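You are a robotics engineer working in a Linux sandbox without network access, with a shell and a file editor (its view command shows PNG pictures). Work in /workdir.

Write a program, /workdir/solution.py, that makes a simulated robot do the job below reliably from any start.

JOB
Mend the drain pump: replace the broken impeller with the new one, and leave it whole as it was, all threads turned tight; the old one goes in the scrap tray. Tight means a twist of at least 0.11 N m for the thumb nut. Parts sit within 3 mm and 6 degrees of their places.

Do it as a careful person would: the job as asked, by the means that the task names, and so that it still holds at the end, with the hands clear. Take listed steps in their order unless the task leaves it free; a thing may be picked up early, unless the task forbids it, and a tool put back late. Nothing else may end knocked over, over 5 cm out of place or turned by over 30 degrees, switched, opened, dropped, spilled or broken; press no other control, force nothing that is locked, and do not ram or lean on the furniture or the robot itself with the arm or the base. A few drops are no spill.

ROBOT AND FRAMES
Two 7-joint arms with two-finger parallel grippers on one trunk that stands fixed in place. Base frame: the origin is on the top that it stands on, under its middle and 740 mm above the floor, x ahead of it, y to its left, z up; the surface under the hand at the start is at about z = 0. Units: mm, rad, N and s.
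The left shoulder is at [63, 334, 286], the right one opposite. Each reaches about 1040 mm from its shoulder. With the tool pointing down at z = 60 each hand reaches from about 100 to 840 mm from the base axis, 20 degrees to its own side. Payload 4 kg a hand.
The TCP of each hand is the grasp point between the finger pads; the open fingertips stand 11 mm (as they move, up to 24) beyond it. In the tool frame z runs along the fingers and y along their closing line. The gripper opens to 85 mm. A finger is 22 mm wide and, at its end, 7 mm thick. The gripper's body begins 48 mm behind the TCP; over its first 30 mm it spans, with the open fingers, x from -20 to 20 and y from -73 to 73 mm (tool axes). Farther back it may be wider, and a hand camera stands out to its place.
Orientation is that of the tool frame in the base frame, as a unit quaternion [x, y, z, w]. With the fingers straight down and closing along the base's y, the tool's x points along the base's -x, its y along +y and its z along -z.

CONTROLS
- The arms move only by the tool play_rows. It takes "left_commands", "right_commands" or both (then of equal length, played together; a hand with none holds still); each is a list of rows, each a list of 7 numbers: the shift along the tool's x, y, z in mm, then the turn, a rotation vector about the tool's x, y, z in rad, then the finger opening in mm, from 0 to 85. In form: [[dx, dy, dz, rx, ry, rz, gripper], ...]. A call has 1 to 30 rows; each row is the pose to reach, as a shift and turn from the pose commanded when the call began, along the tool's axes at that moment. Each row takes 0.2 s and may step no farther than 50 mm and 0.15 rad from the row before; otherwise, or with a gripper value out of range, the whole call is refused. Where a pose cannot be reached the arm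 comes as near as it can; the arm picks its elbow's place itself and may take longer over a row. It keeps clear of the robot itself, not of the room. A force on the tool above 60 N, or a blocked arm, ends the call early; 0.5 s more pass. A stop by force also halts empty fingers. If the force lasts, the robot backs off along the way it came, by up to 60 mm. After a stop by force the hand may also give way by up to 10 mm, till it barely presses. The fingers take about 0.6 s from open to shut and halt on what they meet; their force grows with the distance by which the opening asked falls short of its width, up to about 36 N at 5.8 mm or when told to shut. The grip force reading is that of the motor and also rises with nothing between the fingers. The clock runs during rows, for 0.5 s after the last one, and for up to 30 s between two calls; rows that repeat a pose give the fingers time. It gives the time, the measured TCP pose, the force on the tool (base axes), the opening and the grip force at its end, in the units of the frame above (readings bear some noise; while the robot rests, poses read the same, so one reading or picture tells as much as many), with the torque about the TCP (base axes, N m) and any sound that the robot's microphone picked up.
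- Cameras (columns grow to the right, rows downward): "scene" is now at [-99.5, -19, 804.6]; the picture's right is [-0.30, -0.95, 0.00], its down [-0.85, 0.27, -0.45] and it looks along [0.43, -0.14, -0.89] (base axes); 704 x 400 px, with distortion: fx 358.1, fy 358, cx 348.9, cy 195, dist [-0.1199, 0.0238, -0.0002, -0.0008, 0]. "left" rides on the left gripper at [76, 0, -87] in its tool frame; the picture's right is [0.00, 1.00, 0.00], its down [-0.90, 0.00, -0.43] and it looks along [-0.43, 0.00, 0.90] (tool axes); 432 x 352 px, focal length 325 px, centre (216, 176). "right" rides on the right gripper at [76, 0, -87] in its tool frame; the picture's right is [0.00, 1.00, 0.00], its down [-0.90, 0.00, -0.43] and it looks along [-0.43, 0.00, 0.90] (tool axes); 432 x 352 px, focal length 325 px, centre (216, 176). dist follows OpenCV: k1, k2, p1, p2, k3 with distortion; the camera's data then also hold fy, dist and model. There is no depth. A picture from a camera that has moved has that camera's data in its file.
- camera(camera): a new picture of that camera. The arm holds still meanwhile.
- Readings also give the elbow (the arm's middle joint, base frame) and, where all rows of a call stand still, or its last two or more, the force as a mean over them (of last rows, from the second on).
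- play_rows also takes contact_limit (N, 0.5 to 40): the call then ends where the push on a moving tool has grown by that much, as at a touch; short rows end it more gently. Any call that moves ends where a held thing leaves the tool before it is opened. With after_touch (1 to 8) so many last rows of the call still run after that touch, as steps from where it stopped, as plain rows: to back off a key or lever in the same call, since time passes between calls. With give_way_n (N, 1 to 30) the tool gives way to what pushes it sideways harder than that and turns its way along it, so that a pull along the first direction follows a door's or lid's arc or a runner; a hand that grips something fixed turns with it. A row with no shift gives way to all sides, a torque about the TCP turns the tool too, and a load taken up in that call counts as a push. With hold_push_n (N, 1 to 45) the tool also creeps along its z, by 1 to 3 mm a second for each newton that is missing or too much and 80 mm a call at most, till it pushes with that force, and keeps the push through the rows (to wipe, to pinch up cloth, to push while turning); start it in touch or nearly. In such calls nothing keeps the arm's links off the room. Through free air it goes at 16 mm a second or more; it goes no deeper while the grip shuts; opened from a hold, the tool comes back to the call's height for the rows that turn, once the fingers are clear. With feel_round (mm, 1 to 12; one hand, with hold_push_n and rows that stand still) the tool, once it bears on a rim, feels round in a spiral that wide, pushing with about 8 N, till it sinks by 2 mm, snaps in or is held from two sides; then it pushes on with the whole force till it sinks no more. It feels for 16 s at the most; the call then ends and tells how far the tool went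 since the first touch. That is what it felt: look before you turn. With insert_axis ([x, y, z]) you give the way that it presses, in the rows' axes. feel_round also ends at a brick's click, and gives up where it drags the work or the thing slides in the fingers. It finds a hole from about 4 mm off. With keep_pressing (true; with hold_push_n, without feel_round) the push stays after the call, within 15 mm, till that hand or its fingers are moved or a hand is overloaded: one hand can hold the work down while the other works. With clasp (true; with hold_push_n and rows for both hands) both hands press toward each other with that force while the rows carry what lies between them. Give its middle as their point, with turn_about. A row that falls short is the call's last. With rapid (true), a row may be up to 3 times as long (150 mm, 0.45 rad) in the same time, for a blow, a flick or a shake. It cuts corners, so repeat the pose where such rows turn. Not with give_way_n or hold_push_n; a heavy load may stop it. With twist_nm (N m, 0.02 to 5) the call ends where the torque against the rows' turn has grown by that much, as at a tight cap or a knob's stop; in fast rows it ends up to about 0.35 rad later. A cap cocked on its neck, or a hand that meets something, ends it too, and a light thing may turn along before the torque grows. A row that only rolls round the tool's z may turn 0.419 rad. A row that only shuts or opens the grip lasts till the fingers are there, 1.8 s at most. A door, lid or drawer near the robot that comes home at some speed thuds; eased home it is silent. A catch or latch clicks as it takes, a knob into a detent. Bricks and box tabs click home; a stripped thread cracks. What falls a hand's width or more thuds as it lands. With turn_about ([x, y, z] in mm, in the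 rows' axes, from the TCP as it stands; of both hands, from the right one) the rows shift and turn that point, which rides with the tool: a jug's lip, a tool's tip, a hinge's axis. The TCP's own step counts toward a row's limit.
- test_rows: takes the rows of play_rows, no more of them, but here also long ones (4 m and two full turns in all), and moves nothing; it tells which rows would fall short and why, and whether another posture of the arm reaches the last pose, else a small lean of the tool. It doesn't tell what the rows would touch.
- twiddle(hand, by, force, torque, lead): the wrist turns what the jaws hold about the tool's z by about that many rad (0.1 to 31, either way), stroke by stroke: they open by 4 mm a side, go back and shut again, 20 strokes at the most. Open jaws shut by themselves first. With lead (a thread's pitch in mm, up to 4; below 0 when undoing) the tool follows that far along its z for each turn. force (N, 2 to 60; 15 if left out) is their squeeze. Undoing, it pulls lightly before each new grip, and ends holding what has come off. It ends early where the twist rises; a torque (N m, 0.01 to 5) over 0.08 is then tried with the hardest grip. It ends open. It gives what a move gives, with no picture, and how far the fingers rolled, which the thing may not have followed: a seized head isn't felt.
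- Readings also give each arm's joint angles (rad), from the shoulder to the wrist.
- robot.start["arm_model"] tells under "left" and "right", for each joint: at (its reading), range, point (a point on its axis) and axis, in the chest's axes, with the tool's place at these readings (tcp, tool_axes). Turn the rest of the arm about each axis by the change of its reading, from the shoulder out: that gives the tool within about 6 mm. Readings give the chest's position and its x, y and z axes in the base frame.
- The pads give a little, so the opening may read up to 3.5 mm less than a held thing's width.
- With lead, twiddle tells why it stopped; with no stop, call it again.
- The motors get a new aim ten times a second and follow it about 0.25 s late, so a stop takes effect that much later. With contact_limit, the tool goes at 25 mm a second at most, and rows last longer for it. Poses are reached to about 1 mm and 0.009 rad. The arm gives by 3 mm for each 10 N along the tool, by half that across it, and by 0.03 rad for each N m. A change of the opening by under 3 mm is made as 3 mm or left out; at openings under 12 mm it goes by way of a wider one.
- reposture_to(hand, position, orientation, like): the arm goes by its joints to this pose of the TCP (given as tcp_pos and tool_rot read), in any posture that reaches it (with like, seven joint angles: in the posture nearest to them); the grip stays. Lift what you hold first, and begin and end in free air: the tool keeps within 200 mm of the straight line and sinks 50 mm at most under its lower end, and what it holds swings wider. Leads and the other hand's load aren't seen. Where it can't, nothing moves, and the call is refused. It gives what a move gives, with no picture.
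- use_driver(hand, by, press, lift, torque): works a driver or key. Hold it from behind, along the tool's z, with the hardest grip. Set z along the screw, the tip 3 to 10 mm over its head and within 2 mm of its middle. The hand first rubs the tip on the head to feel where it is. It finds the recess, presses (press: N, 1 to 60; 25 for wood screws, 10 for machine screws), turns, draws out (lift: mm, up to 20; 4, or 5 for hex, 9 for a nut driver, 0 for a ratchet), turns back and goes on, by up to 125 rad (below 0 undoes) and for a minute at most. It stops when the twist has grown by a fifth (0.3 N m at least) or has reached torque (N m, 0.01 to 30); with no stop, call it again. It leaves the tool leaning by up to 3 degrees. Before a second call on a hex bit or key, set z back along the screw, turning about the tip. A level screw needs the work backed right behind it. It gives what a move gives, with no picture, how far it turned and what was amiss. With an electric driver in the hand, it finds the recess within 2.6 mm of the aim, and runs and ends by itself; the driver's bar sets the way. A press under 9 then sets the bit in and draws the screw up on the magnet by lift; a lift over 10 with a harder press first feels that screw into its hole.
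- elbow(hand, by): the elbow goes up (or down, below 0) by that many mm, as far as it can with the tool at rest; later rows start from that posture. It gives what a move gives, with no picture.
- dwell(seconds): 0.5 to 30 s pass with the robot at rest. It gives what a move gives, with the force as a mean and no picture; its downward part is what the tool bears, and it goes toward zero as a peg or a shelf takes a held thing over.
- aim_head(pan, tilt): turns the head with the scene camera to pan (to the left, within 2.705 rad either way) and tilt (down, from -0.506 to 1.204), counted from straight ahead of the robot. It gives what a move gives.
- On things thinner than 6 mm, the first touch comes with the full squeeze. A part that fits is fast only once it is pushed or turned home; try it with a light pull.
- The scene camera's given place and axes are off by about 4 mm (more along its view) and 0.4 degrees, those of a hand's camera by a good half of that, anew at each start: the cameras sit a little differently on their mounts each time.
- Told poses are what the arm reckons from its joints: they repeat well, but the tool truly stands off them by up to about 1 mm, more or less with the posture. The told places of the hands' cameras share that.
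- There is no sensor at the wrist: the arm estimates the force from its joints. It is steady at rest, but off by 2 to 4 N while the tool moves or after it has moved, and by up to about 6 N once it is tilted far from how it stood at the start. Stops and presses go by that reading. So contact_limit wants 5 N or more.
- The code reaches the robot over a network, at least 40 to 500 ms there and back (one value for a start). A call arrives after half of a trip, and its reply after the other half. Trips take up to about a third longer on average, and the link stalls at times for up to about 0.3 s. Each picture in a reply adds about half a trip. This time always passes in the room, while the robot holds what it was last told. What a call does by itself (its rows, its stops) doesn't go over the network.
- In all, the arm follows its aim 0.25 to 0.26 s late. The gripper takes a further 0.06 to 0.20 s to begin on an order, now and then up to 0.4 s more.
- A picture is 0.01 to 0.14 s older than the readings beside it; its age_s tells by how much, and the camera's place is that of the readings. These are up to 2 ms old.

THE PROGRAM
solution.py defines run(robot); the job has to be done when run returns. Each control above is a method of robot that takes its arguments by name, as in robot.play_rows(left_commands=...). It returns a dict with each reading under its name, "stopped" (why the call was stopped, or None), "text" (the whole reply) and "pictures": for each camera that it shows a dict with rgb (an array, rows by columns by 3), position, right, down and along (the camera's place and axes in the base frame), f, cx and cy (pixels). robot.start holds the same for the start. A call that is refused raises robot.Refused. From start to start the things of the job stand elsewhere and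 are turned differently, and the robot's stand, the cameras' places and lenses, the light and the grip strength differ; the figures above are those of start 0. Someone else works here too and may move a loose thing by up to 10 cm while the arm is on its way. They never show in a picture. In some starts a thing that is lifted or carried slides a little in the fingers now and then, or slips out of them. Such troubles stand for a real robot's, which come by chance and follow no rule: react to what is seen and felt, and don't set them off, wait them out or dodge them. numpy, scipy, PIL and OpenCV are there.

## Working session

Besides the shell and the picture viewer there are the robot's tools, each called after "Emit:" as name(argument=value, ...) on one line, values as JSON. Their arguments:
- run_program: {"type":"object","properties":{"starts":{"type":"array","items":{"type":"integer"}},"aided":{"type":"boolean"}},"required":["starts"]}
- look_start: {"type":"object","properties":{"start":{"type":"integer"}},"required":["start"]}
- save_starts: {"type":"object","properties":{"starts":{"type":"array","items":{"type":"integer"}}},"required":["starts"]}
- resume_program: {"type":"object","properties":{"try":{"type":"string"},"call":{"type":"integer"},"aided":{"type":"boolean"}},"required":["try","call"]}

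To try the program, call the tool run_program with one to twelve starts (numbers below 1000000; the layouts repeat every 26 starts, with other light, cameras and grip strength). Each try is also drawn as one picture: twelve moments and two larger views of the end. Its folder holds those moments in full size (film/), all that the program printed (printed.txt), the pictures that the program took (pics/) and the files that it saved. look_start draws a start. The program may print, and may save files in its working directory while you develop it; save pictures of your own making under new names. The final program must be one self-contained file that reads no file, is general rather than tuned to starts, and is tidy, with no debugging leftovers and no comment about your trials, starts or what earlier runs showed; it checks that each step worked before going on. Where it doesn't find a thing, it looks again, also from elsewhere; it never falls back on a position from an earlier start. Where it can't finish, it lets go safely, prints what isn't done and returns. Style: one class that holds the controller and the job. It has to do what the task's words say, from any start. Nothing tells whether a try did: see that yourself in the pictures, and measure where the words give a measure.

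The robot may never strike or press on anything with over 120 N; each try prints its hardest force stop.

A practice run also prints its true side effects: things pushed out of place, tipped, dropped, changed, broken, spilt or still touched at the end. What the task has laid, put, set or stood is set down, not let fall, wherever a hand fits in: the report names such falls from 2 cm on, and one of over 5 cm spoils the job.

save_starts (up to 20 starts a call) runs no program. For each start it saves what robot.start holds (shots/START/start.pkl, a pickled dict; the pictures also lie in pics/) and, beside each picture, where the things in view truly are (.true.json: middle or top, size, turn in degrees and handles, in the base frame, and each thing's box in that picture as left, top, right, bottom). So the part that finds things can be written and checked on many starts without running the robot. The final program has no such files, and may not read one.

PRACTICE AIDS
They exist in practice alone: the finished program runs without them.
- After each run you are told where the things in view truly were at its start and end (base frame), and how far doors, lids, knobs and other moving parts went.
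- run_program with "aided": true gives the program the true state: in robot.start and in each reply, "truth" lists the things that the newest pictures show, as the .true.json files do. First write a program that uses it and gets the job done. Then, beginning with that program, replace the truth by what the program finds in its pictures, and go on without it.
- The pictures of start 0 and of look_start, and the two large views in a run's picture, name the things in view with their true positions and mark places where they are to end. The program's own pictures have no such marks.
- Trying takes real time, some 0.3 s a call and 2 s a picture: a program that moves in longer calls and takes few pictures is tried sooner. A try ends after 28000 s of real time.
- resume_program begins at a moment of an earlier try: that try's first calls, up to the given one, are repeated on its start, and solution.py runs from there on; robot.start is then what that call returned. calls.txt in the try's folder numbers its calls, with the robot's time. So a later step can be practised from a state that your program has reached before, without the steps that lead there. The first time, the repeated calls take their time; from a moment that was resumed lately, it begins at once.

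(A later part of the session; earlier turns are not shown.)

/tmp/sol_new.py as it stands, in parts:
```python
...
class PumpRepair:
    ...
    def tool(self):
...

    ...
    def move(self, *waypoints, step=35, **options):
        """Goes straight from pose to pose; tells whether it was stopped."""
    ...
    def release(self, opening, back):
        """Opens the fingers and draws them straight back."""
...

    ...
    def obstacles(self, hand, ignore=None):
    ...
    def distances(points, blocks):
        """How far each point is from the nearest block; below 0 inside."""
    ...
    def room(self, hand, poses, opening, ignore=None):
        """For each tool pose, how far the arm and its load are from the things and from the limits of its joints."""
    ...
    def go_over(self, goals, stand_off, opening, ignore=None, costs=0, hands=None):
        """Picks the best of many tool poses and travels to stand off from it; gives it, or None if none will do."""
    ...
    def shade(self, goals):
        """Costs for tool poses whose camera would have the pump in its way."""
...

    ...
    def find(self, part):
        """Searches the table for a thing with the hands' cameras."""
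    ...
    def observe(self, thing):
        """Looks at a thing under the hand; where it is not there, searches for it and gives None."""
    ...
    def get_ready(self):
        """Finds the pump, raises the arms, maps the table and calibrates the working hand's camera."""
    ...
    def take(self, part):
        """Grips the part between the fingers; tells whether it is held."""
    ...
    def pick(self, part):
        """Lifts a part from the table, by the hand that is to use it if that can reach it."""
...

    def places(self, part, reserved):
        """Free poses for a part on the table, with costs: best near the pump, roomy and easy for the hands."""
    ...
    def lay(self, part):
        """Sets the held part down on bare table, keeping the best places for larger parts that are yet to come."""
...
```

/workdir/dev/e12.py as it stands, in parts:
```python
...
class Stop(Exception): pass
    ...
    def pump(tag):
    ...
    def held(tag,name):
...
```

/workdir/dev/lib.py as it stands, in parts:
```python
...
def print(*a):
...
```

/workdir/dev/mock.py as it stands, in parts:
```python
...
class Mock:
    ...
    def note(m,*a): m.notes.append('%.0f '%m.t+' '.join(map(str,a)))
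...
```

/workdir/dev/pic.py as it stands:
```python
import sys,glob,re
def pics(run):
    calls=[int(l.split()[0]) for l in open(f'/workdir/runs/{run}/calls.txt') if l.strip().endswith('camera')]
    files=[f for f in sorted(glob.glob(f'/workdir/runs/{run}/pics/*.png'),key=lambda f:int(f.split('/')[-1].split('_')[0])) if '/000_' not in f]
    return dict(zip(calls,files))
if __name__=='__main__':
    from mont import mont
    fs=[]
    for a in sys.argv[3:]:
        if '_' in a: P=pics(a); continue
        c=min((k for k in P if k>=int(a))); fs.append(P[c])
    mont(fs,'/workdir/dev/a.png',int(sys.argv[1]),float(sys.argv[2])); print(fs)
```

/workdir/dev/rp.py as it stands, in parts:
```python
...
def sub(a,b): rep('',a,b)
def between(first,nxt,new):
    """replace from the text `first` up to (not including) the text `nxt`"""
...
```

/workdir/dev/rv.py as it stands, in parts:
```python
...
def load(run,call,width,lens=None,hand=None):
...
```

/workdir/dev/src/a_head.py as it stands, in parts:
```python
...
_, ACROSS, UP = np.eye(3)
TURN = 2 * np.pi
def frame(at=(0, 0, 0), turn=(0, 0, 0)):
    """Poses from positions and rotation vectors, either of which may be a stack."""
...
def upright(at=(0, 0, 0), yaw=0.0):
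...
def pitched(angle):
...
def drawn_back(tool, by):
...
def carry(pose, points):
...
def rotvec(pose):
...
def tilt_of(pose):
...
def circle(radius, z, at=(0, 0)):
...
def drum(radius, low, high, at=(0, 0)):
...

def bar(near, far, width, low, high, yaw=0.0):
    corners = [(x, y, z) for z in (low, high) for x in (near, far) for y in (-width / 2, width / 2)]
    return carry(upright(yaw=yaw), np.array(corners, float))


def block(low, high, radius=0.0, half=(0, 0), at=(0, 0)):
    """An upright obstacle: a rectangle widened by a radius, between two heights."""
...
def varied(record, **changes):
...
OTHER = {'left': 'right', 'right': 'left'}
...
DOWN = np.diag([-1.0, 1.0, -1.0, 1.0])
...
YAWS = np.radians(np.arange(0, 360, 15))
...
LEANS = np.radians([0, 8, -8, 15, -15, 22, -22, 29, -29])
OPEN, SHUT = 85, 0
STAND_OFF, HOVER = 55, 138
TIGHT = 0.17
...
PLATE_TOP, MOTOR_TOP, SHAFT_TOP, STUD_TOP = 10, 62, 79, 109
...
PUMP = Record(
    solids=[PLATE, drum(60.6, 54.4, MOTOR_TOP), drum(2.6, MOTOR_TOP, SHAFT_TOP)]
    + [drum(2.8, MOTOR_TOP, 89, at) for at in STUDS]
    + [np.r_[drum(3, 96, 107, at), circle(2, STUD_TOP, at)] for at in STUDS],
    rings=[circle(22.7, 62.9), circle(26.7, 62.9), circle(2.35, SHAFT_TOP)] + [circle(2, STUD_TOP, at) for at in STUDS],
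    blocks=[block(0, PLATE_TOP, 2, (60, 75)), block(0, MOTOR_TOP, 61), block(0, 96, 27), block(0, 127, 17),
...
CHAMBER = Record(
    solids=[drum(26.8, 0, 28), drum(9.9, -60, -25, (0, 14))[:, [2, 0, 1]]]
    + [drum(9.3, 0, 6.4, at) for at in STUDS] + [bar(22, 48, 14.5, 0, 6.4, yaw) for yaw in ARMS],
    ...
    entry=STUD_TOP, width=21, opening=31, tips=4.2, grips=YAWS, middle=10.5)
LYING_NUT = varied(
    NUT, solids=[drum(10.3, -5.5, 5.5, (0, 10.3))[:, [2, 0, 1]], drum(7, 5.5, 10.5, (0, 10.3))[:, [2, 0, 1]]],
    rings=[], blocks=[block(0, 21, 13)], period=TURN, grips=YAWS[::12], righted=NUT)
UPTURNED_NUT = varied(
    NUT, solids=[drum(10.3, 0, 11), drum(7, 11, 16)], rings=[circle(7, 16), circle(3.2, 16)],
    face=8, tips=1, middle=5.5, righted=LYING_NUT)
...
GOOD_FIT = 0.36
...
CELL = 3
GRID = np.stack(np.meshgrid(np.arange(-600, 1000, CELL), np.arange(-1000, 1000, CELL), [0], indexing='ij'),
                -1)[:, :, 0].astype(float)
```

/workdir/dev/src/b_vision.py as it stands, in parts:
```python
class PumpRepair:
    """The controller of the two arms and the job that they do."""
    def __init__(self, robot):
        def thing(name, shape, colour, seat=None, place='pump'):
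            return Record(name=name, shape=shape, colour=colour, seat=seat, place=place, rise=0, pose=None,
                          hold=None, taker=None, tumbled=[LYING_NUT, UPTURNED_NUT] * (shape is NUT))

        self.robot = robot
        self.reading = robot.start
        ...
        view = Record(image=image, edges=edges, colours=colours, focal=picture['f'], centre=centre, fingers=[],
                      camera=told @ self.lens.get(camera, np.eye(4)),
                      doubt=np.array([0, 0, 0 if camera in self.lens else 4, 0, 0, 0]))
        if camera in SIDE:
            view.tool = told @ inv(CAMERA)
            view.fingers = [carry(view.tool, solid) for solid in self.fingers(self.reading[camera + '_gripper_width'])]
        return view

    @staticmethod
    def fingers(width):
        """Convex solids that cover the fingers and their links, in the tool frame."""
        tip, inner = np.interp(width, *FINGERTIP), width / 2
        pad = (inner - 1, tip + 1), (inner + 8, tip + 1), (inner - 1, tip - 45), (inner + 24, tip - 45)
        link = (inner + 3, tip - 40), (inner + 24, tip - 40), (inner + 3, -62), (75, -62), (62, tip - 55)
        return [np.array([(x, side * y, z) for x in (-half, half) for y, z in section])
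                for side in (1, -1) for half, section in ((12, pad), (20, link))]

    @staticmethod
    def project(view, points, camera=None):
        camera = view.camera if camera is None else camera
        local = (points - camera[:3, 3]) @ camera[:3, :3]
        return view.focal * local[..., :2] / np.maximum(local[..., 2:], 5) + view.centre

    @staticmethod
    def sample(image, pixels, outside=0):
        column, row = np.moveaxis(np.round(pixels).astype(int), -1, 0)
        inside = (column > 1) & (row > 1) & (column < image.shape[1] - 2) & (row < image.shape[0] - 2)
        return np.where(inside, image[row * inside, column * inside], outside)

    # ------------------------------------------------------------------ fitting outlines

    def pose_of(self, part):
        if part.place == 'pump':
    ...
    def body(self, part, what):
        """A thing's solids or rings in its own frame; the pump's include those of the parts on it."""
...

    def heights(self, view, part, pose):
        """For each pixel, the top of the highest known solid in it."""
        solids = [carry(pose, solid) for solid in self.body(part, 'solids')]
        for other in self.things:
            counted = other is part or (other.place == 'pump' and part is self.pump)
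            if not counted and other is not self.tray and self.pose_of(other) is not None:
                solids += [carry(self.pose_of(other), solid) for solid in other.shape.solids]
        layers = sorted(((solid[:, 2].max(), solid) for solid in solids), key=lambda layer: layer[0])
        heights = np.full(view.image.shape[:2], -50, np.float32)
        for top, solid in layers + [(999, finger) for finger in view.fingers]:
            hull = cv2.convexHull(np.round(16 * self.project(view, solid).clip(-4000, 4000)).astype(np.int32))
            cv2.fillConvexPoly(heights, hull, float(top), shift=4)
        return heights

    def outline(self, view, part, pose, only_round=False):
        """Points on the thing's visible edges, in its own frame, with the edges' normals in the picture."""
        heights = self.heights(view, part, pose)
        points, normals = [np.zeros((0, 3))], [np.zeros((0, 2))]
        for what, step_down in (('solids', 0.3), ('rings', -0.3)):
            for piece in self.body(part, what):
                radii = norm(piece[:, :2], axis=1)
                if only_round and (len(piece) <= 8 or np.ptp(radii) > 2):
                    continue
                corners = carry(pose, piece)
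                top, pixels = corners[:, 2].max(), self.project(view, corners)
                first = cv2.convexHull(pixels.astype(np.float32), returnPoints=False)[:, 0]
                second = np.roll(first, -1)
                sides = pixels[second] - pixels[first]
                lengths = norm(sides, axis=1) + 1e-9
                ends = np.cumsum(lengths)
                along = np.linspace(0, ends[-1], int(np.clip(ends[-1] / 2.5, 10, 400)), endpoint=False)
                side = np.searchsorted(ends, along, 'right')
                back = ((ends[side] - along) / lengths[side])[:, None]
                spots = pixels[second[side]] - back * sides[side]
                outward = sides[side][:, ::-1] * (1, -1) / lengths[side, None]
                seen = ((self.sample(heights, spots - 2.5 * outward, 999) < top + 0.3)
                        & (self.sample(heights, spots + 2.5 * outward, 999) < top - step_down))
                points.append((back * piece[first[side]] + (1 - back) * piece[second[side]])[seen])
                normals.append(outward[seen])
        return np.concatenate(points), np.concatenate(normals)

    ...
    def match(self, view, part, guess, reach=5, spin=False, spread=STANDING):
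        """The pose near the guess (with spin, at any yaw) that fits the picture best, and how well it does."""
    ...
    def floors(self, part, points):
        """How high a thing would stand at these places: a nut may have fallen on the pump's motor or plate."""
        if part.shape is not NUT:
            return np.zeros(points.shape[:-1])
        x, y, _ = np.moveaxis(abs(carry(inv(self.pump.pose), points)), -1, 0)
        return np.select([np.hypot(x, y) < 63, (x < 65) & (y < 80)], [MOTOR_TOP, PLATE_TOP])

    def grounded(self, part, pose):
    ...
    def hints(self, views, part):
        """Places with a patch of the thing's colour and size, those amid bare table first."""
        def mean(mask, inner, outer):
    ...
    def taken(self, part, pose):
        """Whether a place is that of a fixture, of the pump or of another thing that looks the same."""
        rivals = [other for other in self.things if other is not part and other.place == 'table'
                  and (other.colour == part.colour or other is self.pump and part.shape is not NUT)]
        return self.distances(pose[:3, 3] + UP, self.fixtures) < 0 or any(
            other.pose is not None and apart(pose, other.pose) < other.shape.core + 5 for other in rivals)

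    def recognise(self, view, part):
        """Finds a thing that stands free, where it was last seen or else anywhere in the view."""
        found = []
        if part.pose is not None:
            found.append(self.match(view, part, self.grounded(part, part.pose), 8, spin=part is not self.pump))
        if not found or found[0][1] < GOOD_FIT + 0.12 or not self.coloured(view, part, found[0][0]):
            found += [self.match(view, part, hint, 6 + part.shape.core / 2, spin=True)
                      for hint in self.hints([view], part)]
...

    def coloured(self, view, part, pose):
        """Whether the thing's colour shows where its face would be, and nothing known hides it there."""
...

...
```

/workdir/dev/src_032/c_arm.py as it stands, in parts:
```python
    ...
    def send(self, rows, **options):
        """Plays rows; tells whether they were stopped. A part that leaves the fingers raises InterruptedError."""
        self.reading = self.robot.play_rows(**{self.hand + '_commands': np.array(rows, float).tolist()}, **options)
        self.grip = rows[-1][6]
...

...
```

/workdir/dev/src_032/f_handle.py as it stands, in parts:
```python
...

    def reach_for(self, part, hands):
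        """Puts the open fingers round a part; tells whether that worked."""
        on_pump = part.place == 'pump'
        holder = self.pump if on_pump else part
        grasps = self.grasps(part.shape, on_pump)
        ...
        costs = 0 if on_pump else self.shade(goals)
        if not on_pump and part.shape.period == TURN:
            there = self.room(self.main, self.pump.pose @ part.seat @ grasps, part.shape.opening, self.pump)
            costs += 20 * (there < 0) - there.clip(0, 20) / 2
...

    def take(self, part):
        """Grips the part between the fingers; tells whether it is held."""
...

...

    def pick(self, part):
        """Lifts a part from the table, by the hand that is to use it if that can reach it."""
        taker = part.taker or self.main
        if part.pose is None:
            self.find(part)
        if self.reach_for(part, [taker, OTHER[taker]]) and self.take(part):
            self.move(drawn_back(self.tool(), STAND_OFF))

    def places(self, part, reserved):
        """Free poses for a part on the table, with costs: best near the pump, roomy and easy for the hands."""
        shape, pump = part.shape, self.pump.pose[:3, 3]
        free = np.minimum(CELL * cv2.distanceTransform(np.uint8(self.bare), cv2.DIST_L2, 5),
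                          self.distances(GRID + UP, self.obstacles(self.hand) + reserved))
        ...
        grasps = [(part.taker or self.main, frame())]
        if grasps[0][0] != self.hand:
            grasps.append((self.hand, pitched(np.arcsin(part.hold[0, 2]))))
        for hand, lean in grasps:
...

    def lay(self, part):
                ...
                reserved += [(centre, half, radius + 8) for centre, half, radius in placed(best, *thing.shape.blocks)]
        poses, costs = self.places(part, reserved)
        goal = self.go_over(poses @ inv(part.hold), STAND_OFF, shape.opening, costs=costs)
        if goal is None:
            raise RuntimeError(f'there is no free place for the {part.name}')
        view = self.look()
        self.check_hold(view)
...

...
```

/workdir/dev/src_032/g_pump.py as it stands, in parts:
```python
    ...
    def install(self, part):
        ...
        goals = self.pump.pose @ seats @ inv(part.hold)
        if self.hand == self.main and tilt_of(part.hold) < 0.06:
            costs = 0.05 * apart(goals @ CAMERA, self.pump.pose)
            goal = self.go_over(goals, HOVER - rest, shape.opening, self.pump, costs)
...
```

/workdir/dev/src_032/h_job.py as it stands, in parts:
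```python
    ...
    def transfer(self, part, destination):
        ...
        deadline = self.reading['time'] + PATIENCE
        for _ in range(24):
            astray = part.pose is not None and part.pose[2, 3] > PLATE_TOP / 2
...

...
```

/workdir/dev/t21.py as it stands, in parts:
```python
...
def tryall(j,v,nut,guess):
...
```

```bash
cd /workdir/dev; sed -i '/^import solution/d' t21.py; time python t21.py; rm -f ../runs/032_start1040/log.txt.bak
```

```text
344 78 ['(93.0 29.0 0.0 y-0.0 t0.0)']
347 200 ['(87.0 26.0 0.0 y-0.0 t0.0)']
359 199 ['(90.0 26.0 0.0 y-0.0 t0.0)', '(-66.0 -7.0 0.0 y-0.0 t0.0)']
362 201 ['(90.0 26.0 0.0 y-0.0 t0.0)']
365 199 ['(87.0 26.0 0.0 y-0.0 t0.0)', '(-153.0 17.0 0.0 y-0.0 t0.0)']
368 199 ['(90.0 26.0 0.0 y-0.0 t0.0)']
374 199 ['(90.0 26.0 0.0 y-0.0 t0.0)']
380 200 ['(90.0 26.0 0.0 y-0.0 t0.0)']
383 79 ['(93.0 29.0 0.0 y-0.0 t0.0)']
386 200 ['(90.0 26.0 0.0 y-0.0 t0.0)']
389 78 ['(93.0 29.0 0.0 y-0.0 t0.0)']
401 84 up 0.32 (255.9 -295.9 -0.0 y-0.2 | side 0.51 (255.6 -296.1 -0.0 y25.0 | down 0.30 (255.3 -293.4 -0.0 y0.4
404 199 up 0.36 (256.0 -295.4 -0.0 y-0.1 | side 0.41 (255.5 -295.3 0.0 y25.3 | down 0.33 (254.5 -292.9 0.0 y0.0
416 200 up 0.35 (256.2 -295.2 0.0 y0.0 | side 0.39 (255.8 -295.1 0.0 y25.2 | down 0.34 (254.7 -292.7 0.0 y0.2
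419 200 up 0.00! (244.5 -306.5 0.0 y-0.0 | side 0.00! (244.5 -306.5 0.0 y-173.3 | down 0.00! (244.4 -306.6 0.0 y-0.0
422 200 up 0.33 (256.9 -295.7 -0.0 y-0.0 | side 0.40 (256.0 -295.9 -0.0 y25.9 | down 0.30 (255.4 -293.3 0.0 y-0.1
425 201 up 0.34 (259.8 -292.8 -0.0 y-0.1 | side 0.48 (256.9 -293.6 0.0 y26.3 | down 0.33 (264.9 -286.6 -0.0 y0.2
428 83 up 0.34 (257.6 -296.7 -0.0 y0.1 | side 0.50 (255.9 -296.2 -0.0 y22.7 | down 0.28 (257.3 -298.0 -0.0 y0.1
431 199 up 0.34 (256.4 -295.5 0.0 y0.1 | side 0.43 (255.9 -295.6 -0.0 y25.6 | down 0.34 (255.0 -293.7 0.0 y0.0
443 200 up 0.36 (257.0 -295.8 -0.0 y-0.2 | side 0.42 (256.3 -295.9 0.0 y25.4 | down 0.32 (255.4 -293.5 0.0 y0.2
446 199 up 0.00! (244.4 -306.6 0.0 y-0.0 | side 0.00! (244.4 -306.6 0.0 y-173.3 | down 0.00! (244.2 -306.8 0.0 y-0.0
449 199 up 0.35 (256.2 -295.5 -0.0 y-0.1 | side 0.44 (255.8 -295.3 -0.0 y26.2 | down 0.34 (254.7 -292.7 -0.0 y-0.0
452 199 up 0.34 (256.4 -293.9 0.0 y-0.0 | side 0.47 (255.2 -294.8 0.0 y25.4 | down 0.34 (257.0 -298.1 -0.0 y0.2
455 198 up 0.41 (258.4 -295.7 -0.0 y-0.1 | side 0.45 (257.7 -295.9 -0.0 y27.0 | down 0.31 (255.8 -293.7 -0.0 y-0.0
458 84 up 0.33 (256.8 -296.2 -0.0 y-0.1 | side 0.46 (255.7 -295.6 -0.0 y22.9 | down 0.28 (257.8 -298.2 -0.0 y-0.2
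461 199 up 0.36 (256.2 -295.3 0.0 y-0.0 | side 0.39 (255.6 -295.3 0.0 y26.0 | down 0.32 (254.8 -292.7 0.0 y0.2
real	0m5.344s
user	0m7.371s
sys	0m0.432s
```

```bash
cd /workdir/dev; cat > t22.py <<'E'
from t21 import *
ims=[]
def crop(j,v,nut,p,k=6):
    c=j.project(v,p[:3,3]+8*UP); im=cv2.resize(v.image[...,::-1].clip(0,255).astype(np.uint8),None,fx=k,fy=k,interpolation=cv2.INTER_CUBIC)
    im=(255*(im/255.)**0.7).astype(np.uint8)
    pts,_=j.outline(v,nut,p)
    for u in j.project(v,carry(p,pts)): cv2.circle(im,tuple(int(x) for x in (u+.5)*k),2,(0,255,255),-1)
    x,y=(c*k).astype(int); return im[max(y-180,0):y+180,max(x-180,0):x+180]
for n,g,sh in [(n,(92,28,0),UPTURNED_NUT) for n in (344,347,359,362,365,368,374,380,383,386,389)]+[(n,(257,-294,0),LYING_NUT) for n in (401,428,425)]:
    j,v=load(run,n,31 if n in(344,383,389,401,428) else 85); j.pump.pose=upright((163,-178,0)); nut=j.nuts[2]; nut.place='table'
    print(n,'%.0f'%v.tool[2,3],tryall(j,v,nut,upright(g)))
    nut.shape=sh; p,s=j.match(v,nut,upright(g),11,spin=True)
    if n in (344,368,380,401,428,425): ims.append(cv2.resize(crop(j,v,nut,p),(360,360)))
cv2.imwrite('a.png',np.vstack([np.hstack(ims[:3]),np.hstack(ims[3:])]))
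E
python t22.py
```

```text
344 78 up 0.38 (89.0 28.0 -0.0 y-0.1 | side 0.47 (89.2 28.2 -0.0 y-159.5 | down 0.31 (85.1 27.0 0.0 y-0.1
347 200 up 0.30 (87.1 26.2 0.0 y-0.0 | side 0.39 (87.0 26.0 -0.0 y26.3 | down 0.30 (85.9 27.7 -0.0 y-0.1
359 199 up 0.32 (87.3 26.1 -0.0 y-0.1 | side 0.36 (87.1 25.6 -0.0 y26.6 | down 0.26 (89.2 22.2 -0.0 y0.1
362 201 up 0.34 (89.2 25.5 -0.0 y0.1 | side 0.42 (90.0 25.7 -0.0 y-53.3 | down 0.33 (87.3 27.6 -0.0 y-0.0
365 199 up 0.31 (86.7 26.1 -0.0 y-0.0 | side 0.36 (86.8 25.7 -0.0 y25.7 | down 0.30 (85.4 27.6 0.0 y0.1
368 199 up 0.33 (87.5 27.0 0.0 y-0.0 | side 0.43 (87.8 26.9 0.0 y27.2 | down 0.26 (86.2 27.3 -0.0 y-0.1
374 199 up 0.32 (89.3 26.0 0.0 y-0.2 | side 0.41 (89.8 25.8 -0.0 y-26.6 | down 0.34 (86.5 27.4 -0.0 y-0.1
380 200 up 0.39 (89.9 26.7 -0.0 y0.1 | side 0.44 (90.7 26.4 0.0 y-40.3 | down 0.32 (87.3 27.8 -0.0 y0.1
383 79 up 0.37 (88.5 27.7 -0.0 y-0.0 | side 0.44 (88.9 27.9 -0.0 y26.8 | down 0.32 (98.0 31.8 -0.0 y0.2
386 200 up 0.38 (87.5 27.1 0.0 y0.1 | side 0.32 (87.0 26.6 -0.0 y26.8 | down 0.31 (86.4 29.0 -0.0 y-0.2
389 78 up 0.37 (88.8 27.8 -0.0 y0.0 | side 0.47 (88.9 28.2 0.0 y26.2 | down 0.34 (98.0 31.8 -0.0 y0.2
401 84 up 0.32 (255.9 -295.9 -0.0 y-0.2 | side 0.51 (255.6 -296.1 -0.0 y25.0 | down 0.30 (255.3 -293.4 -0.0 y0.4
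428 83 up 0.34 (257.6 -296.7 -0.0 y0.1 | side 0.50 (255.9 -296.2 -0.0 y22.7 | down 0.28 (257.3 -298.0 -0.0 y0.1
425 201 up 0.34 (259.8 -292.8 -0.0 y-0.1 | side 0.48 (256.9 -293.6 0.0 y26.3 | down 0.33 (264.9 -286.6 -0.0 y0.2
```

View /workdir/dev/a.png

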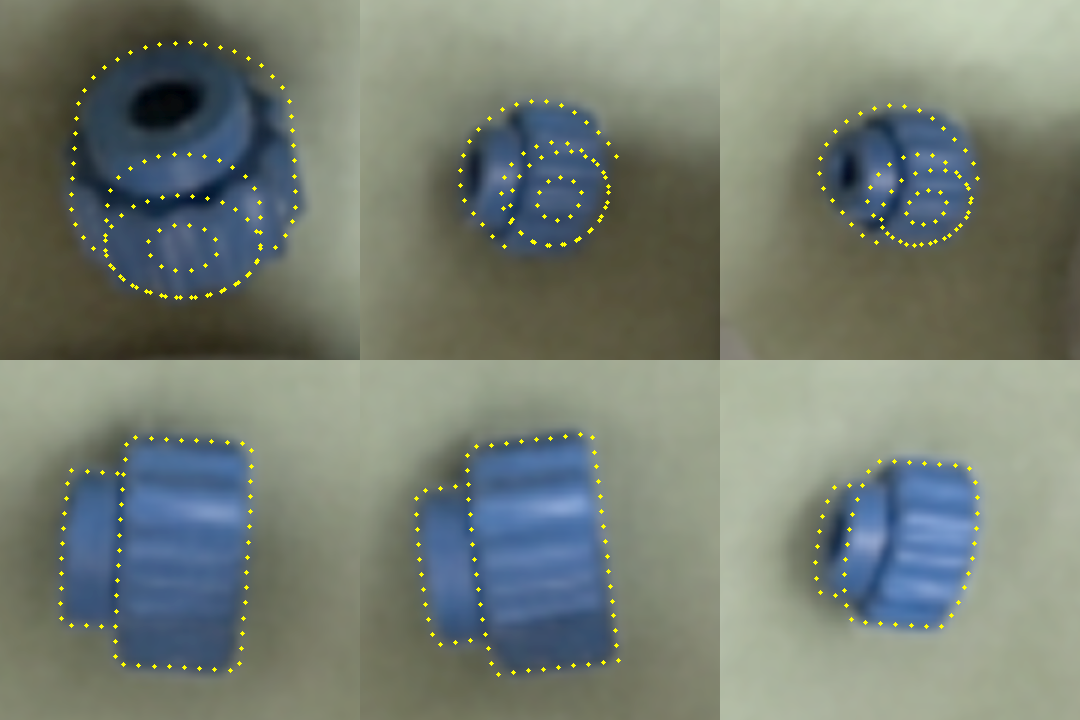

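```bash
cd /workdir/dev; python - <<'E'
from rp import *
between("LYING_NUT = varied(","UPTURNED_NUT = varied(","""LYING_NUT = varied(
    NUT, solids=[lying(drum(10.3, -5.5, 5.5), 10.3), lying(drum(7, 5.5, 10.5), 10.3)],
    rings=[lying(circle(radius, end), 10.3) for radius, end in ((3.2, -5.5), (10, -5.5), (3.2, 10.5), (7, 10.5))],
    blocks=[block(0, 21, 13)], period=TURN, grips=YAWS[::12], righted=NUT)
""")
sub("""def bar(near, far""","""def lying(points, height):
    \"\"\"Lays a figure's z axis along x, at a height.\"\"\"
    return points[:, [2, 0, 1]] + height * UP


def bar(near, far""")
sub("drum(9.9, -60, -25, (0, 14))[:, [2, 0, 1]]]","lying(drum(9.9, -60, -25), 14)]")
between("    def heights(self, view, part, pose):","        heights = np.full(view.image",'''    @staticmethod
    def level(view, part, pose, piece):
        """The height by which a piece hides others: that of its top, or on a lying nut of its nearer end."""
        if part.shape is LYING_NUT:
            return pose[2, 3] + LYING_NUT.middle + (piece[:, 0] * np.sign((inv(pose) @ view.camera)[0, 3])).max()
        return carry(pose, piece)[:, 2].max()

    def heights(self, view, part, pose):
        """For each pixel, the top of the highest known solid in it."""
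        shown = [(part, pose, self.body(part, 'solids'))]
        for other in self.things:
            counted = other is part or (other.place == 'pump' and part is self.pump)
            if not counted and other is not self.tray and self.pose_of(other) is not None:
                shown.append((other, self.pose_of(other), other.shape.solids))
        layers = sorted(((self.level(view, thing, at, solid), carry(at, solid))
                         for thing, at, solids in shown for solid in solids), key=lambda layer: layer[0])
''')
sub("""                radii = norm(piece[:, :2], axis=1)
                if only_round and (len(piece) <= 8 or np.ptp(radii) > 2):
                    continue
                corners = carry(pose, piece)
                top, pixels = corners[:, 2].max(), self.project(view, corners)
""","""                unround = np.ptp(norm(piece[:, :2], axis=1)) + norm(piece[:, :2].mean(0))
                if only_round and (len(piece) <= 8 or unround > 2):
                    continue
                top, pixels = self.level(view, part, pose, piece), self.project(view, carry(pose, piece))
""")
E
python t22.py; python t21.py | tail -15
```

```text
344 78 up 0.38 (89.0 28.0 -0.0 y-0.1 | side 0.52 (88.0 27.6 -0.0 y26.3 | down 0.31 (85.1 27.0 0.0 y-0.1
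347 200 up 0.30 (87.1 26.2 0.0 y-0.0 | side 0.46 (86.6 25.8 -0.0 y26.2 | down 0.30 (85.9 27.7 -0.0 y-0.1
359 199 up 0.32 (87.3 26.1 -0.0 y-0.1 | side 0.49 (87.0 25.6 -0.0 y26.5 | down 0.26 (89.2 22.2 -0.0 y0.1
362 201 up 0.34 (89.2 25.5 -0.0 y0.1 | side 0.48 (88.8 25.4 0.0 y27.6 | down 0.33 (87.3 27.6 -0.0 y-0.0
365 199 up 0.31 (86.7 26.1 -0.0 y-0.0 | side 0.49 (86.8 25.7 -0.0 y25.2 | down 0.30 (85.4 27.6 0.0 y0.1
368 199 up 0.33 (87.5 27.0 0.0 y-0.0 | side 0.47 (87.7 26.6 -0.0 y27.0 | down 0.26 (86.2 27.3 -0.0 y-0.1
374 199 up 0.32 (89.3 26.0 0.0 y-0.2 | side 0.43 (88.9 25.8 0.0 y27.4 | down 0.34 (86.5 27.4 -0.0 y-0.1
380 200 up 0.39 (89.9 26.7 -0.0 y0.1 | side 0.47 (89.2 26.0 -0.0 y27.4 | down 0.32 (87.3 27.8 -0.0 y0.1
383 79 up 0.37 (88.5 27.7 -0.0 y-0.0 | side 0.50 (87.9 27.4 -0.0 y27.2 | down 0.32 (98.0 31.8 -0.0 y0.2
386 200 up 0.38 (87.5 27.1 0.0 y0.1 | side 0.49 (86.5 26.4 -0.0 y26.7 | down 0.31 (86.4 29.0 -0.0 y-0.2
389 78 up 0.37 (88.8 27.8 -0.0 y0.0 | side 0.51 (91.2 29.2 0.0 y-158.5 | down 0.34 (98.0 31.8 -0.0 y0.2
401 84 up 0.32 (255.9 -295.9 -0.0 y-0.2 | side 0.57 (255.6 -296.1 -0.0 y24.3 | down 0.30 (255.3 -293.4 -0.0 y0.4
428 83 up 0.34 (257.6 -296.7 -0.0 y0.1 | side 0.60 (256.0 -296.1 -0.0 y23.2 | down 0.28 (257.3 -298.0 -0.0 y0.1
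425 201 up 0.34 (259.8 -292.8 -0.0 y-0.1 | side 0.54 (256.7 -294.0 -0.0 y25.6 | down 0.33 (264.9 -286.6 -0.0 y0.2
401 84 up 0.32 (255.9 -295.9 -0.0 y-0.2 | side 0.57 (255.6 -296.1 -0.0 y24.3 | down 0.30 (255.3 -293.4 -0.0 y0.4
404 199 up 0.36 (256.0 -295.4 -0.0 y-0.1 | side 0.50 (255.4 -295.4 -0.0 y25.0 | down 0.33 (254.5 -292.9 0.0 y0.0
416 200 up 0.35 (256.2 -295.2 0.0 y0.0 | side 0.47 (255.5 -295.2 -0.0 y25.3 | down 0.34 (254.7 -292.7 0.0 y0.2
419 200 up 0.00! (244.5 -306.5 0.0 y-0.0 | side 0.00! (244.5 -306.5 0.0 y-173.3 | down 0.00! (244.4 -306.6 0.0 y-0.0
422 200 up 0.33 (256.9 -295.7 -0.0 y-0.0 | side 0.51 (256.0 -295.8 0.0 y24.8 | down 0.30 (255.4 -293.3 0.0 y-0.1
425 201 up 0.34 (259.8 -292.8 -0.0 y-0.1 | side 0.54 (256.7 -294.0 -0.0 y25.6 | down 0.33 (264.9 -286.6 -0.0 y0.2
428 83 up 0.34 (257.6 -296.7 -0.0 y0.1 | side 0.60 (256.0 -296.1 -0.0 y23.2 | down 0.28 (257.3 -298.0 -0.0 y0.1
431 199 up 0.34 (256.4 -295.5 0.0 y0.1 | side 0.50 (255.5 -295.7 -0.0 y24.8 | down 0.34 (255.0 -293.7 0.0 y0.0
443 200 up 0.36 (257.0 -295.8 -0.0 y-0.2 | side 0.54 (256.1 -296.0 -0.0 y25.6 | down 0.32 (255.4 -293.5 0.0 y0.2
446 199 up 0.00! (244.4 -306.6 0.0 y-0.0 | side 0.00! (244.4 -306.6 0.0 y-173.3 | down 0.00! (244.2 -306.8 0.0 y-0.0
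449 199 up 0.35 (256.2 -295.5 -0.0 y-0.1 | side 0.55 (255.5 -295.5 -0.0 y25.8 | down 0.34 (254.7 -292.7 -0.0 y-0.0
452 199 up 0.34 (256.4 -293.9 0.0 y-0.0 | side 0.54 (255.1 -295.0 -0.0 y25.2 | down 0.34 (257.0 -298.1 -0.0 y0.2
455 198 up 0.41 (258.4 -295.7 -0.0 y-0.1 | side 0.47 (257.5 -295.8 -0.0 y27.0 | down 0.31 (255.8 -293.7 -0.0 y-0.0
458 84 up 0.33 (256.8 -296.2 -0.0 y-0.1 | side 0.54 (255.9 -295.6 -0.0 y23.0 | down 0.28 (257.8 -298.2 -0.0 y-0.2
461 199 up 0.36 (256.2 -295.3 0.0 y-0.0 | side 0.47 (255.4 -295.3 -0.0 y25.4 | down 0.32 (254.8 -292.7 0.0 y0.2
```

```bash
cd /workdir/dev; python - <<'E'
from rp import *
between("    def recognise(self, view, part):","    def coloured(",'''    def sighting(self, view, part, shape, guess, reach, spin):
        """How well a thing fits near a pose when it lies in a given way, or 0; with that pose and shape."""
        known, part.shape = part.shape, shape
        pose, score = self.match(view, part, guess, reach, spin)
        good = score > GOOD_FIT + 0.1 * (pose[2, 3] > PLATE_TOP / 2) and self.coloured(view, part, pose)
        part.shape = known
        return score * good, pose, shape

    def recognise(self, view, part):
        """Finds a thing that stands free, where it was last seen or else anywhere in the view, and how it lies."""
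        found = [(0, part.pose, part.shape)]
        if part.pose is not None:
            spin = part.shape is not PUMP and part.shape is not LYING_NUT
            found.append(self.sighting(view, part, part.shape, self.grounded(part, part.pose), 8, spin))
        if found[-1][0] < GOOD_FIT + 0.12:
            found += [self.sighting(view, part, shape, hint, 6 + shape.core / 2, True)
                      for hint, shape in product(self.hints([view], part), part.shapes)]
        score, part.pose, part.shape = max(found, key=lambda sighting: sighting[0])
        return score > 0

''')
sub("""        def thing(name, shape, colour, seat=None, place='pump'):
            return Record(name=name, shape=shape, colour=colour, seat=seat, place=place, rise=0, pose=None,
                          hold=None, taker=None, tumbled=[LYING_NUT, UPTURNED_NUT] * (shape is NUT))
""","""        def thing(name, shape, colour, seat=None, place='pump'):
            shapes = [NUT, LYING_NUT, UPTURNED_NUT] if shape is NUT else [shape]
            return Record(name=name, shape=shape, shapes=shapes, colour=colour, seat=seat, place=place, rise=0,
                          pose=None, hold=None, taker=None)
""")
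sub("""        if part.shape is not NUT:
            return np.zeros(points.shape[:-1])""","""        if part.shapes[0] is not NUT:
            return np.zeros(points.shape[:-1])""")
sub("other is self.pump and part.shape is not NUT)]","other is self.pump and part.shapes[0] is not NUT)]")
# handling
sub("""    def reach_for(self, part, hands):""",'''    @staticmethod
    def rights(shape, holds):
        """Whether a tumbled nut is held so that the hand can give it a quarter turn toward upright."""
        return (holds[..., 0, 2] < -0.3) & ((holds[..., 1, 1] > 0) | (shape is UPTURNED_NUT))

    def reach_for(self, part, hands):''')
sub("""        if not on_pump and part.shape.period == TURN:
            there =""","""        if shape is not part.shapes[0]:
            costs += 60 * ~self.rights(shape, inv(grasps))
        elif not on_pump and shape.period == TURN:
            there =""")
between("        on_pump = part.place == 'pump'\n        holder","    def take(self, part):",'''        on_pump, shape = part.place == 'pump', part.shape
        holder = self.pump if on_pump else part
        grasps = self.grasps(shape, on_pump)
        goals = self.pose_of(part) @ grasps
        costs = 0 if on_pump else self.shade(goals)
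        if shape is not part.shapes[0]:
            costs += 60 * ~self.rights(shape, inv(grasps))
        elif not on_pump and shape.period == TURN:
            there = self.room(self.main, self.pump.pose @ part.seat @ grasps, shape.opening, self.pump)
            costs += 20 * (there < 0) - there.clip(0, 20) / 2
        before = holder.pose
        goal = self.go_over(goals, STAND_OFF, shape.opening, holder, costs, hands)
        if goal is None:
            self.find(holder)
            return False
        if not self.observe(holder) or part.shape is not shape:
            return False
        goal = holder.pose @ inv(before) @ goal
        change = inv(self.tool()) @ goal
        if norm(change[:2, 3]) > 8 or norm(rotvec(change)) > 0.25:
            return False
        self.move(drawn_back(goal, 28), goal, step=8, contact_limit=8)
        if norm((inv(self.tool()) @ goal)[:3, 3]) > 0.8:
            self.move(goal, contact_limit=8)
        if norm((inv(self.tool()) @ goal)[:3, 3]) > 2.5:
            self.release(shape.opening, STAND_OFF)
            return False
        return True

''')
between("    def pick(self, part):","    def places(",'''    def pick(self, part):
        """Lifts a part from the table, by the hand that is to use it if that can reach it."""
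        taker = part.taker or self.main
        if part.pose is None:
            self.find(part)
        if self.reach_for(part, [taker, OTHER[taker]]) and self.take(part):
            self.move(drawn_back(self.tool(), STAND_OFF))
            if part.shape is not part.shapes[0] and self.rights(part.shape, part.hold):
                middle, part.shape = carry(part.hold, part.shape.middle * UP)[0], part.shape.righted
                part.hold = frame(middle) @ inv(pitched(RIGHTING) @ DOWN) @ frame(-part.shape.middle * UP)

''')
sub("OPEN, SHUT = 85, 0\n","RIGHTING = np.radians(61)\nOPEN, SHUT = 85, 0\n")
sub("""        if grasps[0][0] != self.hand:
""","""        if grasps[0][0] != self.hand or part.hold[0, 2] > 0.7:
""")
sub("""        poses, costs = self.places(part, reserved)
        goal =""","""        poses, costs = self.places(part, reserved)
        if shape is not part.shapes[0]:
            again = poses @ upright(shape.middle * UP) @ pitched(RIGHTING - TURN / 4) @ drawn_back(DOWN, 18)
            costs += 60 * (self.room(self.main, again, shape.opening) < 5)
        goal =""")
sub("""        if self.hand == self.main and tilt_of(part.hold) < 0.06:
""","""        if self.hand == self.main and tilt_of(part.hold) < 0.06 and shape is part.shapes[0]:
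""")
sub("for _ in range(24):","for _ in range(32):")
E
awk 'length>120' src/*.py
cat > t23.py <<'E'
"""all three models on upright nuts in real runs"""
from rv import *
import sys
for run in sys.argv[1:]:
    pump=None;n=0;w=85;res=[]
    for l in open(f'/workdir/runs/{run}/log.txt'):
        m=re.search(r'#(\d+) camera',l)
        if m: n=int(m[1])
        m=re.search(r' w(\S+) q3',l)
        if m: w=float(m[1])
        m=re.search(r'rec pump True \((\S+) (\S+) \S+ y(\S+)',l)
        if m: pump=upright((float(m[1]),float(m[2]),0),np.radians(float(m[3])))
        m=re.search(r'rec thumb nut (\d) True \((\S+) (\S+) (\S+) ',l)
        if m:
            j,v=load(run,n,w); j.pump.pose=pump
            for x in j.nuts: x.place='table'
            nut=j.nuts[0]; g=upright([float(x) for x in m.groups()[1:]])
            res.append('/'.join('%.0f'%(100*j.sighting(v,nut,sh,g,11,True)[0]) for sh in nut.shapes))
    print(run,*res,flush=True)
E
cd /workdir/dev; export OMP_NUM_THREADS=1; ls -d ../runs/02[01]_start* | xargs -n1 basename | timeout 500 xargs -P2 -n12 python t23.py
```

```text
020_start0 57/37/0 55/39/0 58/38/0
020_start11
020_start12
021_start11 61/38/0 55/37/0 59/39/0
020_start13 56/39/0 59/38/0 56/0/0
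020_start18
021_start118 53/0/0 51/0/0 54/0/0
021_start12 54/38/0 51/0/0 56/38/0
020_start19 61/42/0 59/37/0 60/39/0
021_start146 55/0/0 62/39/0 56/0/0
020_start2 60/40/0 57/0/0 56/40/0
020_start25 56/0/0 57/0/0 59/42/0
020_start3
021_start176 62/46/43 62/39/0 60/39/0 63/41/36
020_start5 59/39/0 54/38/0 61/38/0
021_start18 59/38/41 59/37/0 53/0/0 57/38/0
020_start8 53/0/0 57/40/0 55/38/0
021_start190 55/0/0 55/0/0 51/0/0
020_start9 53/0/0 54/0/0 59/37/0
021_start232 50/37/0 51/0/0 49/0/0
021_start3 55/36/0 57/38/0 56/0/0
021_start30 53/0/0 50/0/0 60/39/0
021_start58 61/38/0 60/37/0 56/37/0
021_start88 60/40/0 59/36/0 60/39/0
```

```bash
cd /workdir/dev; sed -n '150,200p' mock.py; tail -22 mock.py
```

```text
        return dict(m.read('the twist at the wrist rose to the torque asked for' if d<by else None),**{'fingers rolled':d})
def one(s,**kw):
    m=Mock(s,**kw); j=PumpRepair(m); t=time.time(); log=[]
    for name in 'use find lay pick remove install discard spin tighten recover calibrate shift_pump'.split():
        def wrap(f,name=name):
            def g(*a):
                if name!='use' or a[0]!=j.hand: log.append('%s%s'%(name,''.join(':'+(x.name.split()[-1][:4] if hasattr(x,'name') else str(x)[:5] if not isinstance(x,np.ndarray) else str((x-j.pump.pose)[:2,3].round())) for x in a)))
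                return f(*a)
            return g
        setattr(j,name,wrap(getattr(j,name)))
    fr=j.free_rolls; arcs=[]
    def g():
        r=fr(); arcs.append(int(np.degrees(r[1]-r[0]))); return r
    j.free_rolls=g
    try: j.run()
    except Exception: traceback.print_exc()
    w=m.w; ok=all(p.on for p in w.things[3:]) and apart(w.old.pose,w.tray.pose)<15 and all(n.thread>6.4 for n in w.nuts)
    print(s,'OK' if ok else 'FAIL','sim %.0f real %.0f calls %d pics %d minroom %.0f lean %.0f'%(m.t,time.time()-t,m.calls,m.pics,m.minroom,m.lean),m.where if m.minroom<25 else '','arcs',arcs[:3],m.notes[:8],'\n   ',' '.join(l for l in log if not l.startswith(('spin','tighten')))[:900],flush=True)
    if not ok: cv2.imwrite(f'/workdir/dev/mock{s}.png',m.lastim[...,::-1])
    return m,j
if __name__=='__main__':
    for a in sys.argv[1:]:
        v=[int(x) if x else None for x in a.split(',')]+[None,None]
        one(v[0],mover=v[1],slip=v[2])
    m=Mock(s,**kw); j=PumpRepair(m); t=time.time(); log=[]
    for name in 'use find lay pick remove install discard spin tighten recover calibrate shift_pump'.split():
        def wrap(f,name=name):
            def g(*a):
                if name!='use' or a[0]!=j.hand: log.append('%s%s'%(name,''.join(':'+(x.name.split()[-1][:4] if hasattr(x,'name') else str(x)[:5] if not isinstance(x,np.ndarray) else str((x-j.pump.pose)[:2,3].round())) for x in a)))
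                return f(*a)
            return g
        setattr(j,name,wrap(getattr(j,name)))
    fr=j.free_rolls; arcs=[]
    def g():
        r=fr(); arcs.append(int(np.degrees(r[1]-r[0]))); return r
    j.free_rolls=g
    try: j.run()
    except Exception: traceback.print_exc()
    w=m.w; ok=all(p.on for p in w.things[3:]) and apart(w.old.pose,w.tray.pose)<15 and all(n.thread>6.4 for n in w.nuts)
    print(s,'OK' if ok else 'FAIL','sim %.0f real %.0f calls %d pics %d minroom %.0f lean %.0f'%(m.t,time.time()-t,m.calls,m.pics,m.minroom,m.lean),m.where if m.minroom<25 else '','arcs',arcs[:3],m.notes[:8],'\n   ',' '.join(l for l in log if not l.startswith(('spin','tighten')))[:900],flush=True)
    if not ok: cv2.imwrite(f'/workdir/dev/mock{s}.png',m.lastim[...,::-1])
    return m,j
if __name__=='__main__':
    for a in sys.argv[1:]:
        v=[int(x) if x else None for x in a.split(',')]+[None,None]
        one(v[0],mover=v[1],slip=v[2])
```

```bash
cd /workdir/dev; cat > mock2.py <<'E'
from mock import *
AX={id(NUT):UP,id(LYING_NUT):np.array([-1.,0,0]),id(UPTURNED_NUT):-UP}; NM={id(NUT):'U',id(LYING_NUT):'L',id(UPTURNED_NUT):'D'}
class M2(Mock):
    def play_rows(m,**kw):
        h=[k for k in kw if k.endswith('commands')][0].split('_')[0]; p=m.held[h]; P=None if p is None else p.pose.copy()
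        r=Mock.play_rows(m,**kw)
        if p is not None and m.held[h] is None and not p.on and p.shapes[0] is NUT:
            a=P[:3,:3]@AX[id(p.shape)]; c=carry(P,p.shape.middle*UP)[0]*(1,1,0)
            p.shape=NUT if a[2]>.8 else UPTURNED_NUT if a[2]<-.8 else LYING_NUT
            p.pose=upright(c,np.arctan2(-a[1],-a[0])); m.note('->'+NM[id(p.shape)],c[:2].round(),'%.0f'%np.degrees(np.arccos(a[2])))
        return r
def trial(s,seed):
    m=M2(s,seed); j=PumpRepair(m); t=time.time(); rng=np.random.default_rng(seed*100+s); j.get_ready(); w=m.w
    for k in range(3):
        free=np.minimum(CELL*cv2.distanceTransform(np.uint8(j.bare),cv2.DIST_L2,5),j.distances(GRID+UP,j.obstacles(j.main)))
        spots=GRID[(free>25)&(norm(GRID-j.pump.pose[:3,3],axis=2)<260)]; at=spots[rng.integers(len(spots))]
        n,x=w.nuts[k],j.nuts[k]; n.on=False; n.thread=0; n.shape=(LYING_NUT,LYING_NUT,UPTURNED_NUT)[k]; n.pose=upright(at,rng.uniform(0,TURN))
        x.place='table'; x.pose=upright(at+rng.normal(0,20,3)*(1,1,0)); m.notes=[]; steps=0; t0=m.t; res='FAIL'
        try:
            j.find(x)
            for steps in range(20):
                if x.place=='table': j.pick(x)
                elif x.shape is NUT and tilt_of(x.hold)<.06 and j.hand==j.main: res='ok' if n.shape is NUT else 'WRONG'; j.lay(x); break
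                else: j.lay(x)
        except RuntimeError as e: res='FAIL '+str(e)
        print(s,'LLD'[k],at[:2],res,'steps',steps,'sim %.0f'%(m.t-t0),'room %.0f'%m.minroom,[' '.join(q.split()[1:]) for q in m.notes[:7]],flush=True)
        if j.held: break
for a in sys.argv[1:]: trial(int(a)%26,int(a)//26)
E
export OMP_NUM_THREADS=1 OPENBLAS_NUM_THREADS=1; time (echo 0 3 7 11 13 4 6 24 | tr ' ' '\n' | timeout 560 xargs -P2 -n1 python mock2.py 2>&1 | cut -c1-260)
```

```text
Traceback (most recent call last):
  File "/workdir/dev/mock2.py", line 28, in <module>
    for a in sys.argv[1:]: trial(int(a)%26,int(a)//26)
                           ~~~~~^^^^^^^^^^^^^^^^^^^^^^
  File "/workdir/dev/mock2.py", line 20, in trial
    j.find(x)
    ~~~~~~^^^
  File "sol", line 874, in find
  File "sol", line 218, in look
  File "/workdir/dev/mock.py", line 67, in camera
    def camera(m,camera): m.t+=.5; return dict(pictures={camera:m.render(camera)},text='')
                                                                ~~~~~~~~^^^^^^^^
  File "/workdir/dev/mock.py", line 53, in render
    key='nut' if p.shape is NUT else [n for n in COL if n!='nut' and getattr(w,n) is p][0]; c=np.array(COL[key],float)
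                                     ~~~~~~~~~~~~~~~~~~~~~~~~~~~~~~~~~~~~~~~~~~~~~~~~~~^^^
IndexError: list index out of range
Traceback (most recent call last):
  File "/workdir/dev/mock2.py", line 28, in <module>
    for a in sys.argv[1:]: trial(int(a)%26,int(a)//26)
                           ~~~~~^^^^^^^^^^^^^^^^^^^^^^
  File "/workdir/dev/mock2.py", line 20, in trial
    j.find(x)
    ~~~~~~^^^
  File "sol", line 874, in find
  File "sol", line 218, in look
  File "/workdir/dev/mock.py", line 67, in camera
    def camera(m,camera): m.t+=.5; return dict(pictures={camera:m.render(camera)},text='')
                                                                ~~~~~~~~^^^^^^^^
  File "/workdir/dev/mock.py", line 53, in render
    key='nut' if p.shape is NUT else [n for n in COL if n!='nut' and getattr(w,n) is p][0]; c=np.array(COL[key],float)
                                     ~~~~~~~~~~~~~~~~~~~~~~~~~~~~~~~~~~~~~~~~~~~~~~~~~~^^^
IndexError: list index out of range
Traceback (most recent call last):
  File "/workdir/dev/mock2.py", line 28, in <module>
    for a in sys.argv[1:]: trial(int(a)%26,int(a)//26)
                           ~~~~~^^^^^^^^^^^^^^^^^^^^^^
  File "/workdir/dev/mock2.py", line 20, in trial
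    j.find(x)
    ~~~~~~^^^
  File "sol", line 874, in find
  File "sol", line 218, in look
  File "/workdir/dev/mock.py", line 67, in camera
    def camera(m,camera): m.t+=.5; return dict(pictures={camera:m.render(camera)},text='')
                                                                ~~~~~~~~^^^^^^^^
  File "/workdir/dev/mock.py", line 53, in render
    key='nut' if p.shape is NUT else [n for n in COL if n!='nut' and getattr(w,n) is p][0]; c=np.array(COL[key],float)
                                     ~~~~~~~~~~~~~~~~~~~~~~~~~~~~~~~~~~~~~~~~~~~~~~~~~~^^^
IndexError: list index out of range
Traceback (most recent call last):
  File "/workdir/dev/mock2.py", line 28, in <module>
    for a in sys.argv[1:]: trial(int(a)%26,int(a)//26)
                           ~~~~~^^^^^^^^^^^^^^^^^^^^^^
  File "/workdir/dev/mock2.py", line 20, in trial
    j.find(x)
    ~~~~~~^^^
  File "sol", line 874, in find
  File "sol", line 218, in look
  File "/workdir/dev/mock.py", line 67, in camera
    def camera(m,camera): m.t+=.5; return dict(pictures={camera:m.render(camera)},text='')
                                                                ~~~~~~~~^^^^^^^^
  File "/workdir/dev/mock.py", line 53, in render
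    key='nut' if p.shape is NUT else [n for n in COL if n!='nut' and getattr(w,n) is p][0]; c=np.array(COL[key],float)
                                     ~~~~~~~~~~~~~~~~~~~~~~~~~~~~~~~~~~~~~~~~~~~~~~~~~~^^^
IndexError: list index out of range
Traceback (most recent call last):
  File "/workdir/dev/mock2.py", line 28, in <module>
    for a in sys.argv[1:]: trial(int(a)%26,int(a)//26)
                           ~~~~~^^^^^^^^^^^^^^^^^^^^^^
  File "/workdir/dev/mock2.py", line 20, in trial
    j.find(x)
    ~~~~~~^^^
  File "sol", line 874, in find
  File "sol", line 218, in look
  File "/workdir/dev/mock.py", line 67, in camera
    def camera(m,camera): m.t+=.5; return dict(pictures={camera:m.render(camera)},text='')
                                                                ~~~~~~~~^^^^^^^^
  File "/workdir/dev/mock.py", line 53, in render
    key='nut' if p.shape is NUT else [n for n in COL if n!='nut' and getattr(w,n) is p][0]; c=np.array(COL[key],float)
                                     ~~~~~~~~~~~~~~~~~~~~~~~~~~~~~~~~~~~~~~~~~~~~~~~~~~^^^
IndexError: list index out of range
Traceback (most recent call last):
  File "/workdir/dev/mock2.py", line 28, in <module>
    for a in sys.argv[1:]: trial(int(a)%26,int(a)//26)
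                           ~~~~~^^^^^^^^^^^^^^^^^^^^^^
  File "/workdir/dev/mock2.py", line 20, in trial
    j.find(x)
    ~~~~~~^^^
  File "sol", line 874, in find
  File "sol", line 218, in look
  File "/workdir/dev/mock.py", line 67, in camera
    def camera(m,camera): m.t+=.5; return dict(pictures={camera:m.render(camera)},text='')
                                                                ~~~~~~~~^^^^^^^^
  File "/workdir/dev/mock.py", line 53, in render
    key='nut' if p.shape is NUT else [n for n in COL if n!='nut' and getattr(w,n) is p][0]; c=np.array(COL[key],float)
                                     ~~~~~~~~~~~~~~~~~~~~~~~~~~~~~~~~~~~~~~~~~~~~~~~~~~^^^
IndexError: list index out of range
Traceback (most recent call last):
  File "/workdir/dev/mock2.py", line 28, in <module>
    for a in sys.argv[1:]: trial(int(a)%26,int(a)//26)
                           ~~~~~^^^^^^^^^^^^^^^^^^^^^^
  File "/workdir/dev/mock2.py", line 20, in trial
    j.find(x)
    ~~~~~~^^^
  File "sol", line 874, in find
  File "sol", line 218, in look
  File "/workdir/dev/mock.py", line 67, in camera
    def camera(m,camera): m.t+=.5; return dict(pictures={camera:m.render(camera)},text='')
                                                                ~~~~~~~~^^^^^^^^
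  File "/workdir/dev/mock.py", line 53, in render
    key='nut' if p.shape is NUT else [n for n in COL if n!='nut' and getattr(w,n) is p][0]; c=np.array(COL[key],float)
                                     ~~~~~~~~~~~~~~~~~~~~~~~~~~~~~~~~~~~~~~~~~~~~~~~~~~^^^
IndexError: list index out of range
Traceback (most recent call last):
  File "/workdir/dev/mock2.py", line 28, in <module>
    for a in sys.argv[1:]: trial(int(a)%26,int(a)//26)
                           ~~~~~^^^^^^^^^^^^^^^^^^^^^^
  File "/workdir/dev/mock2.py", line 20, in trial
    j.find(x)
    ~~~~~~^^^
  File "sol", line 874, in find
  File "sol", line 218, in look
  File "/workdir/dev/mock.py", line 67, in camera
    def camera(m,camera): m.t+=.5; return dict(pictures={camera:m.render(camera)},text='')
                                                                ~~~~~~~~^^^^^^^^
  File "/workdir/dev/mock.py", line 53, in render
    key='nut' if p.shape is NUT else [n for n in COL if n!='nut' and getattr(w,n) is p][0]; c=np.array(COL[key],float)
                                     ~~~~~~~~~~~~~~~~~~~~~~~~~~~~~~~~~~~~~~~~~~~~~~~~~~^^^
IndexError: list index out of range
real	0m31.520s
user	0m58.127s
sys	0m3.642s
```

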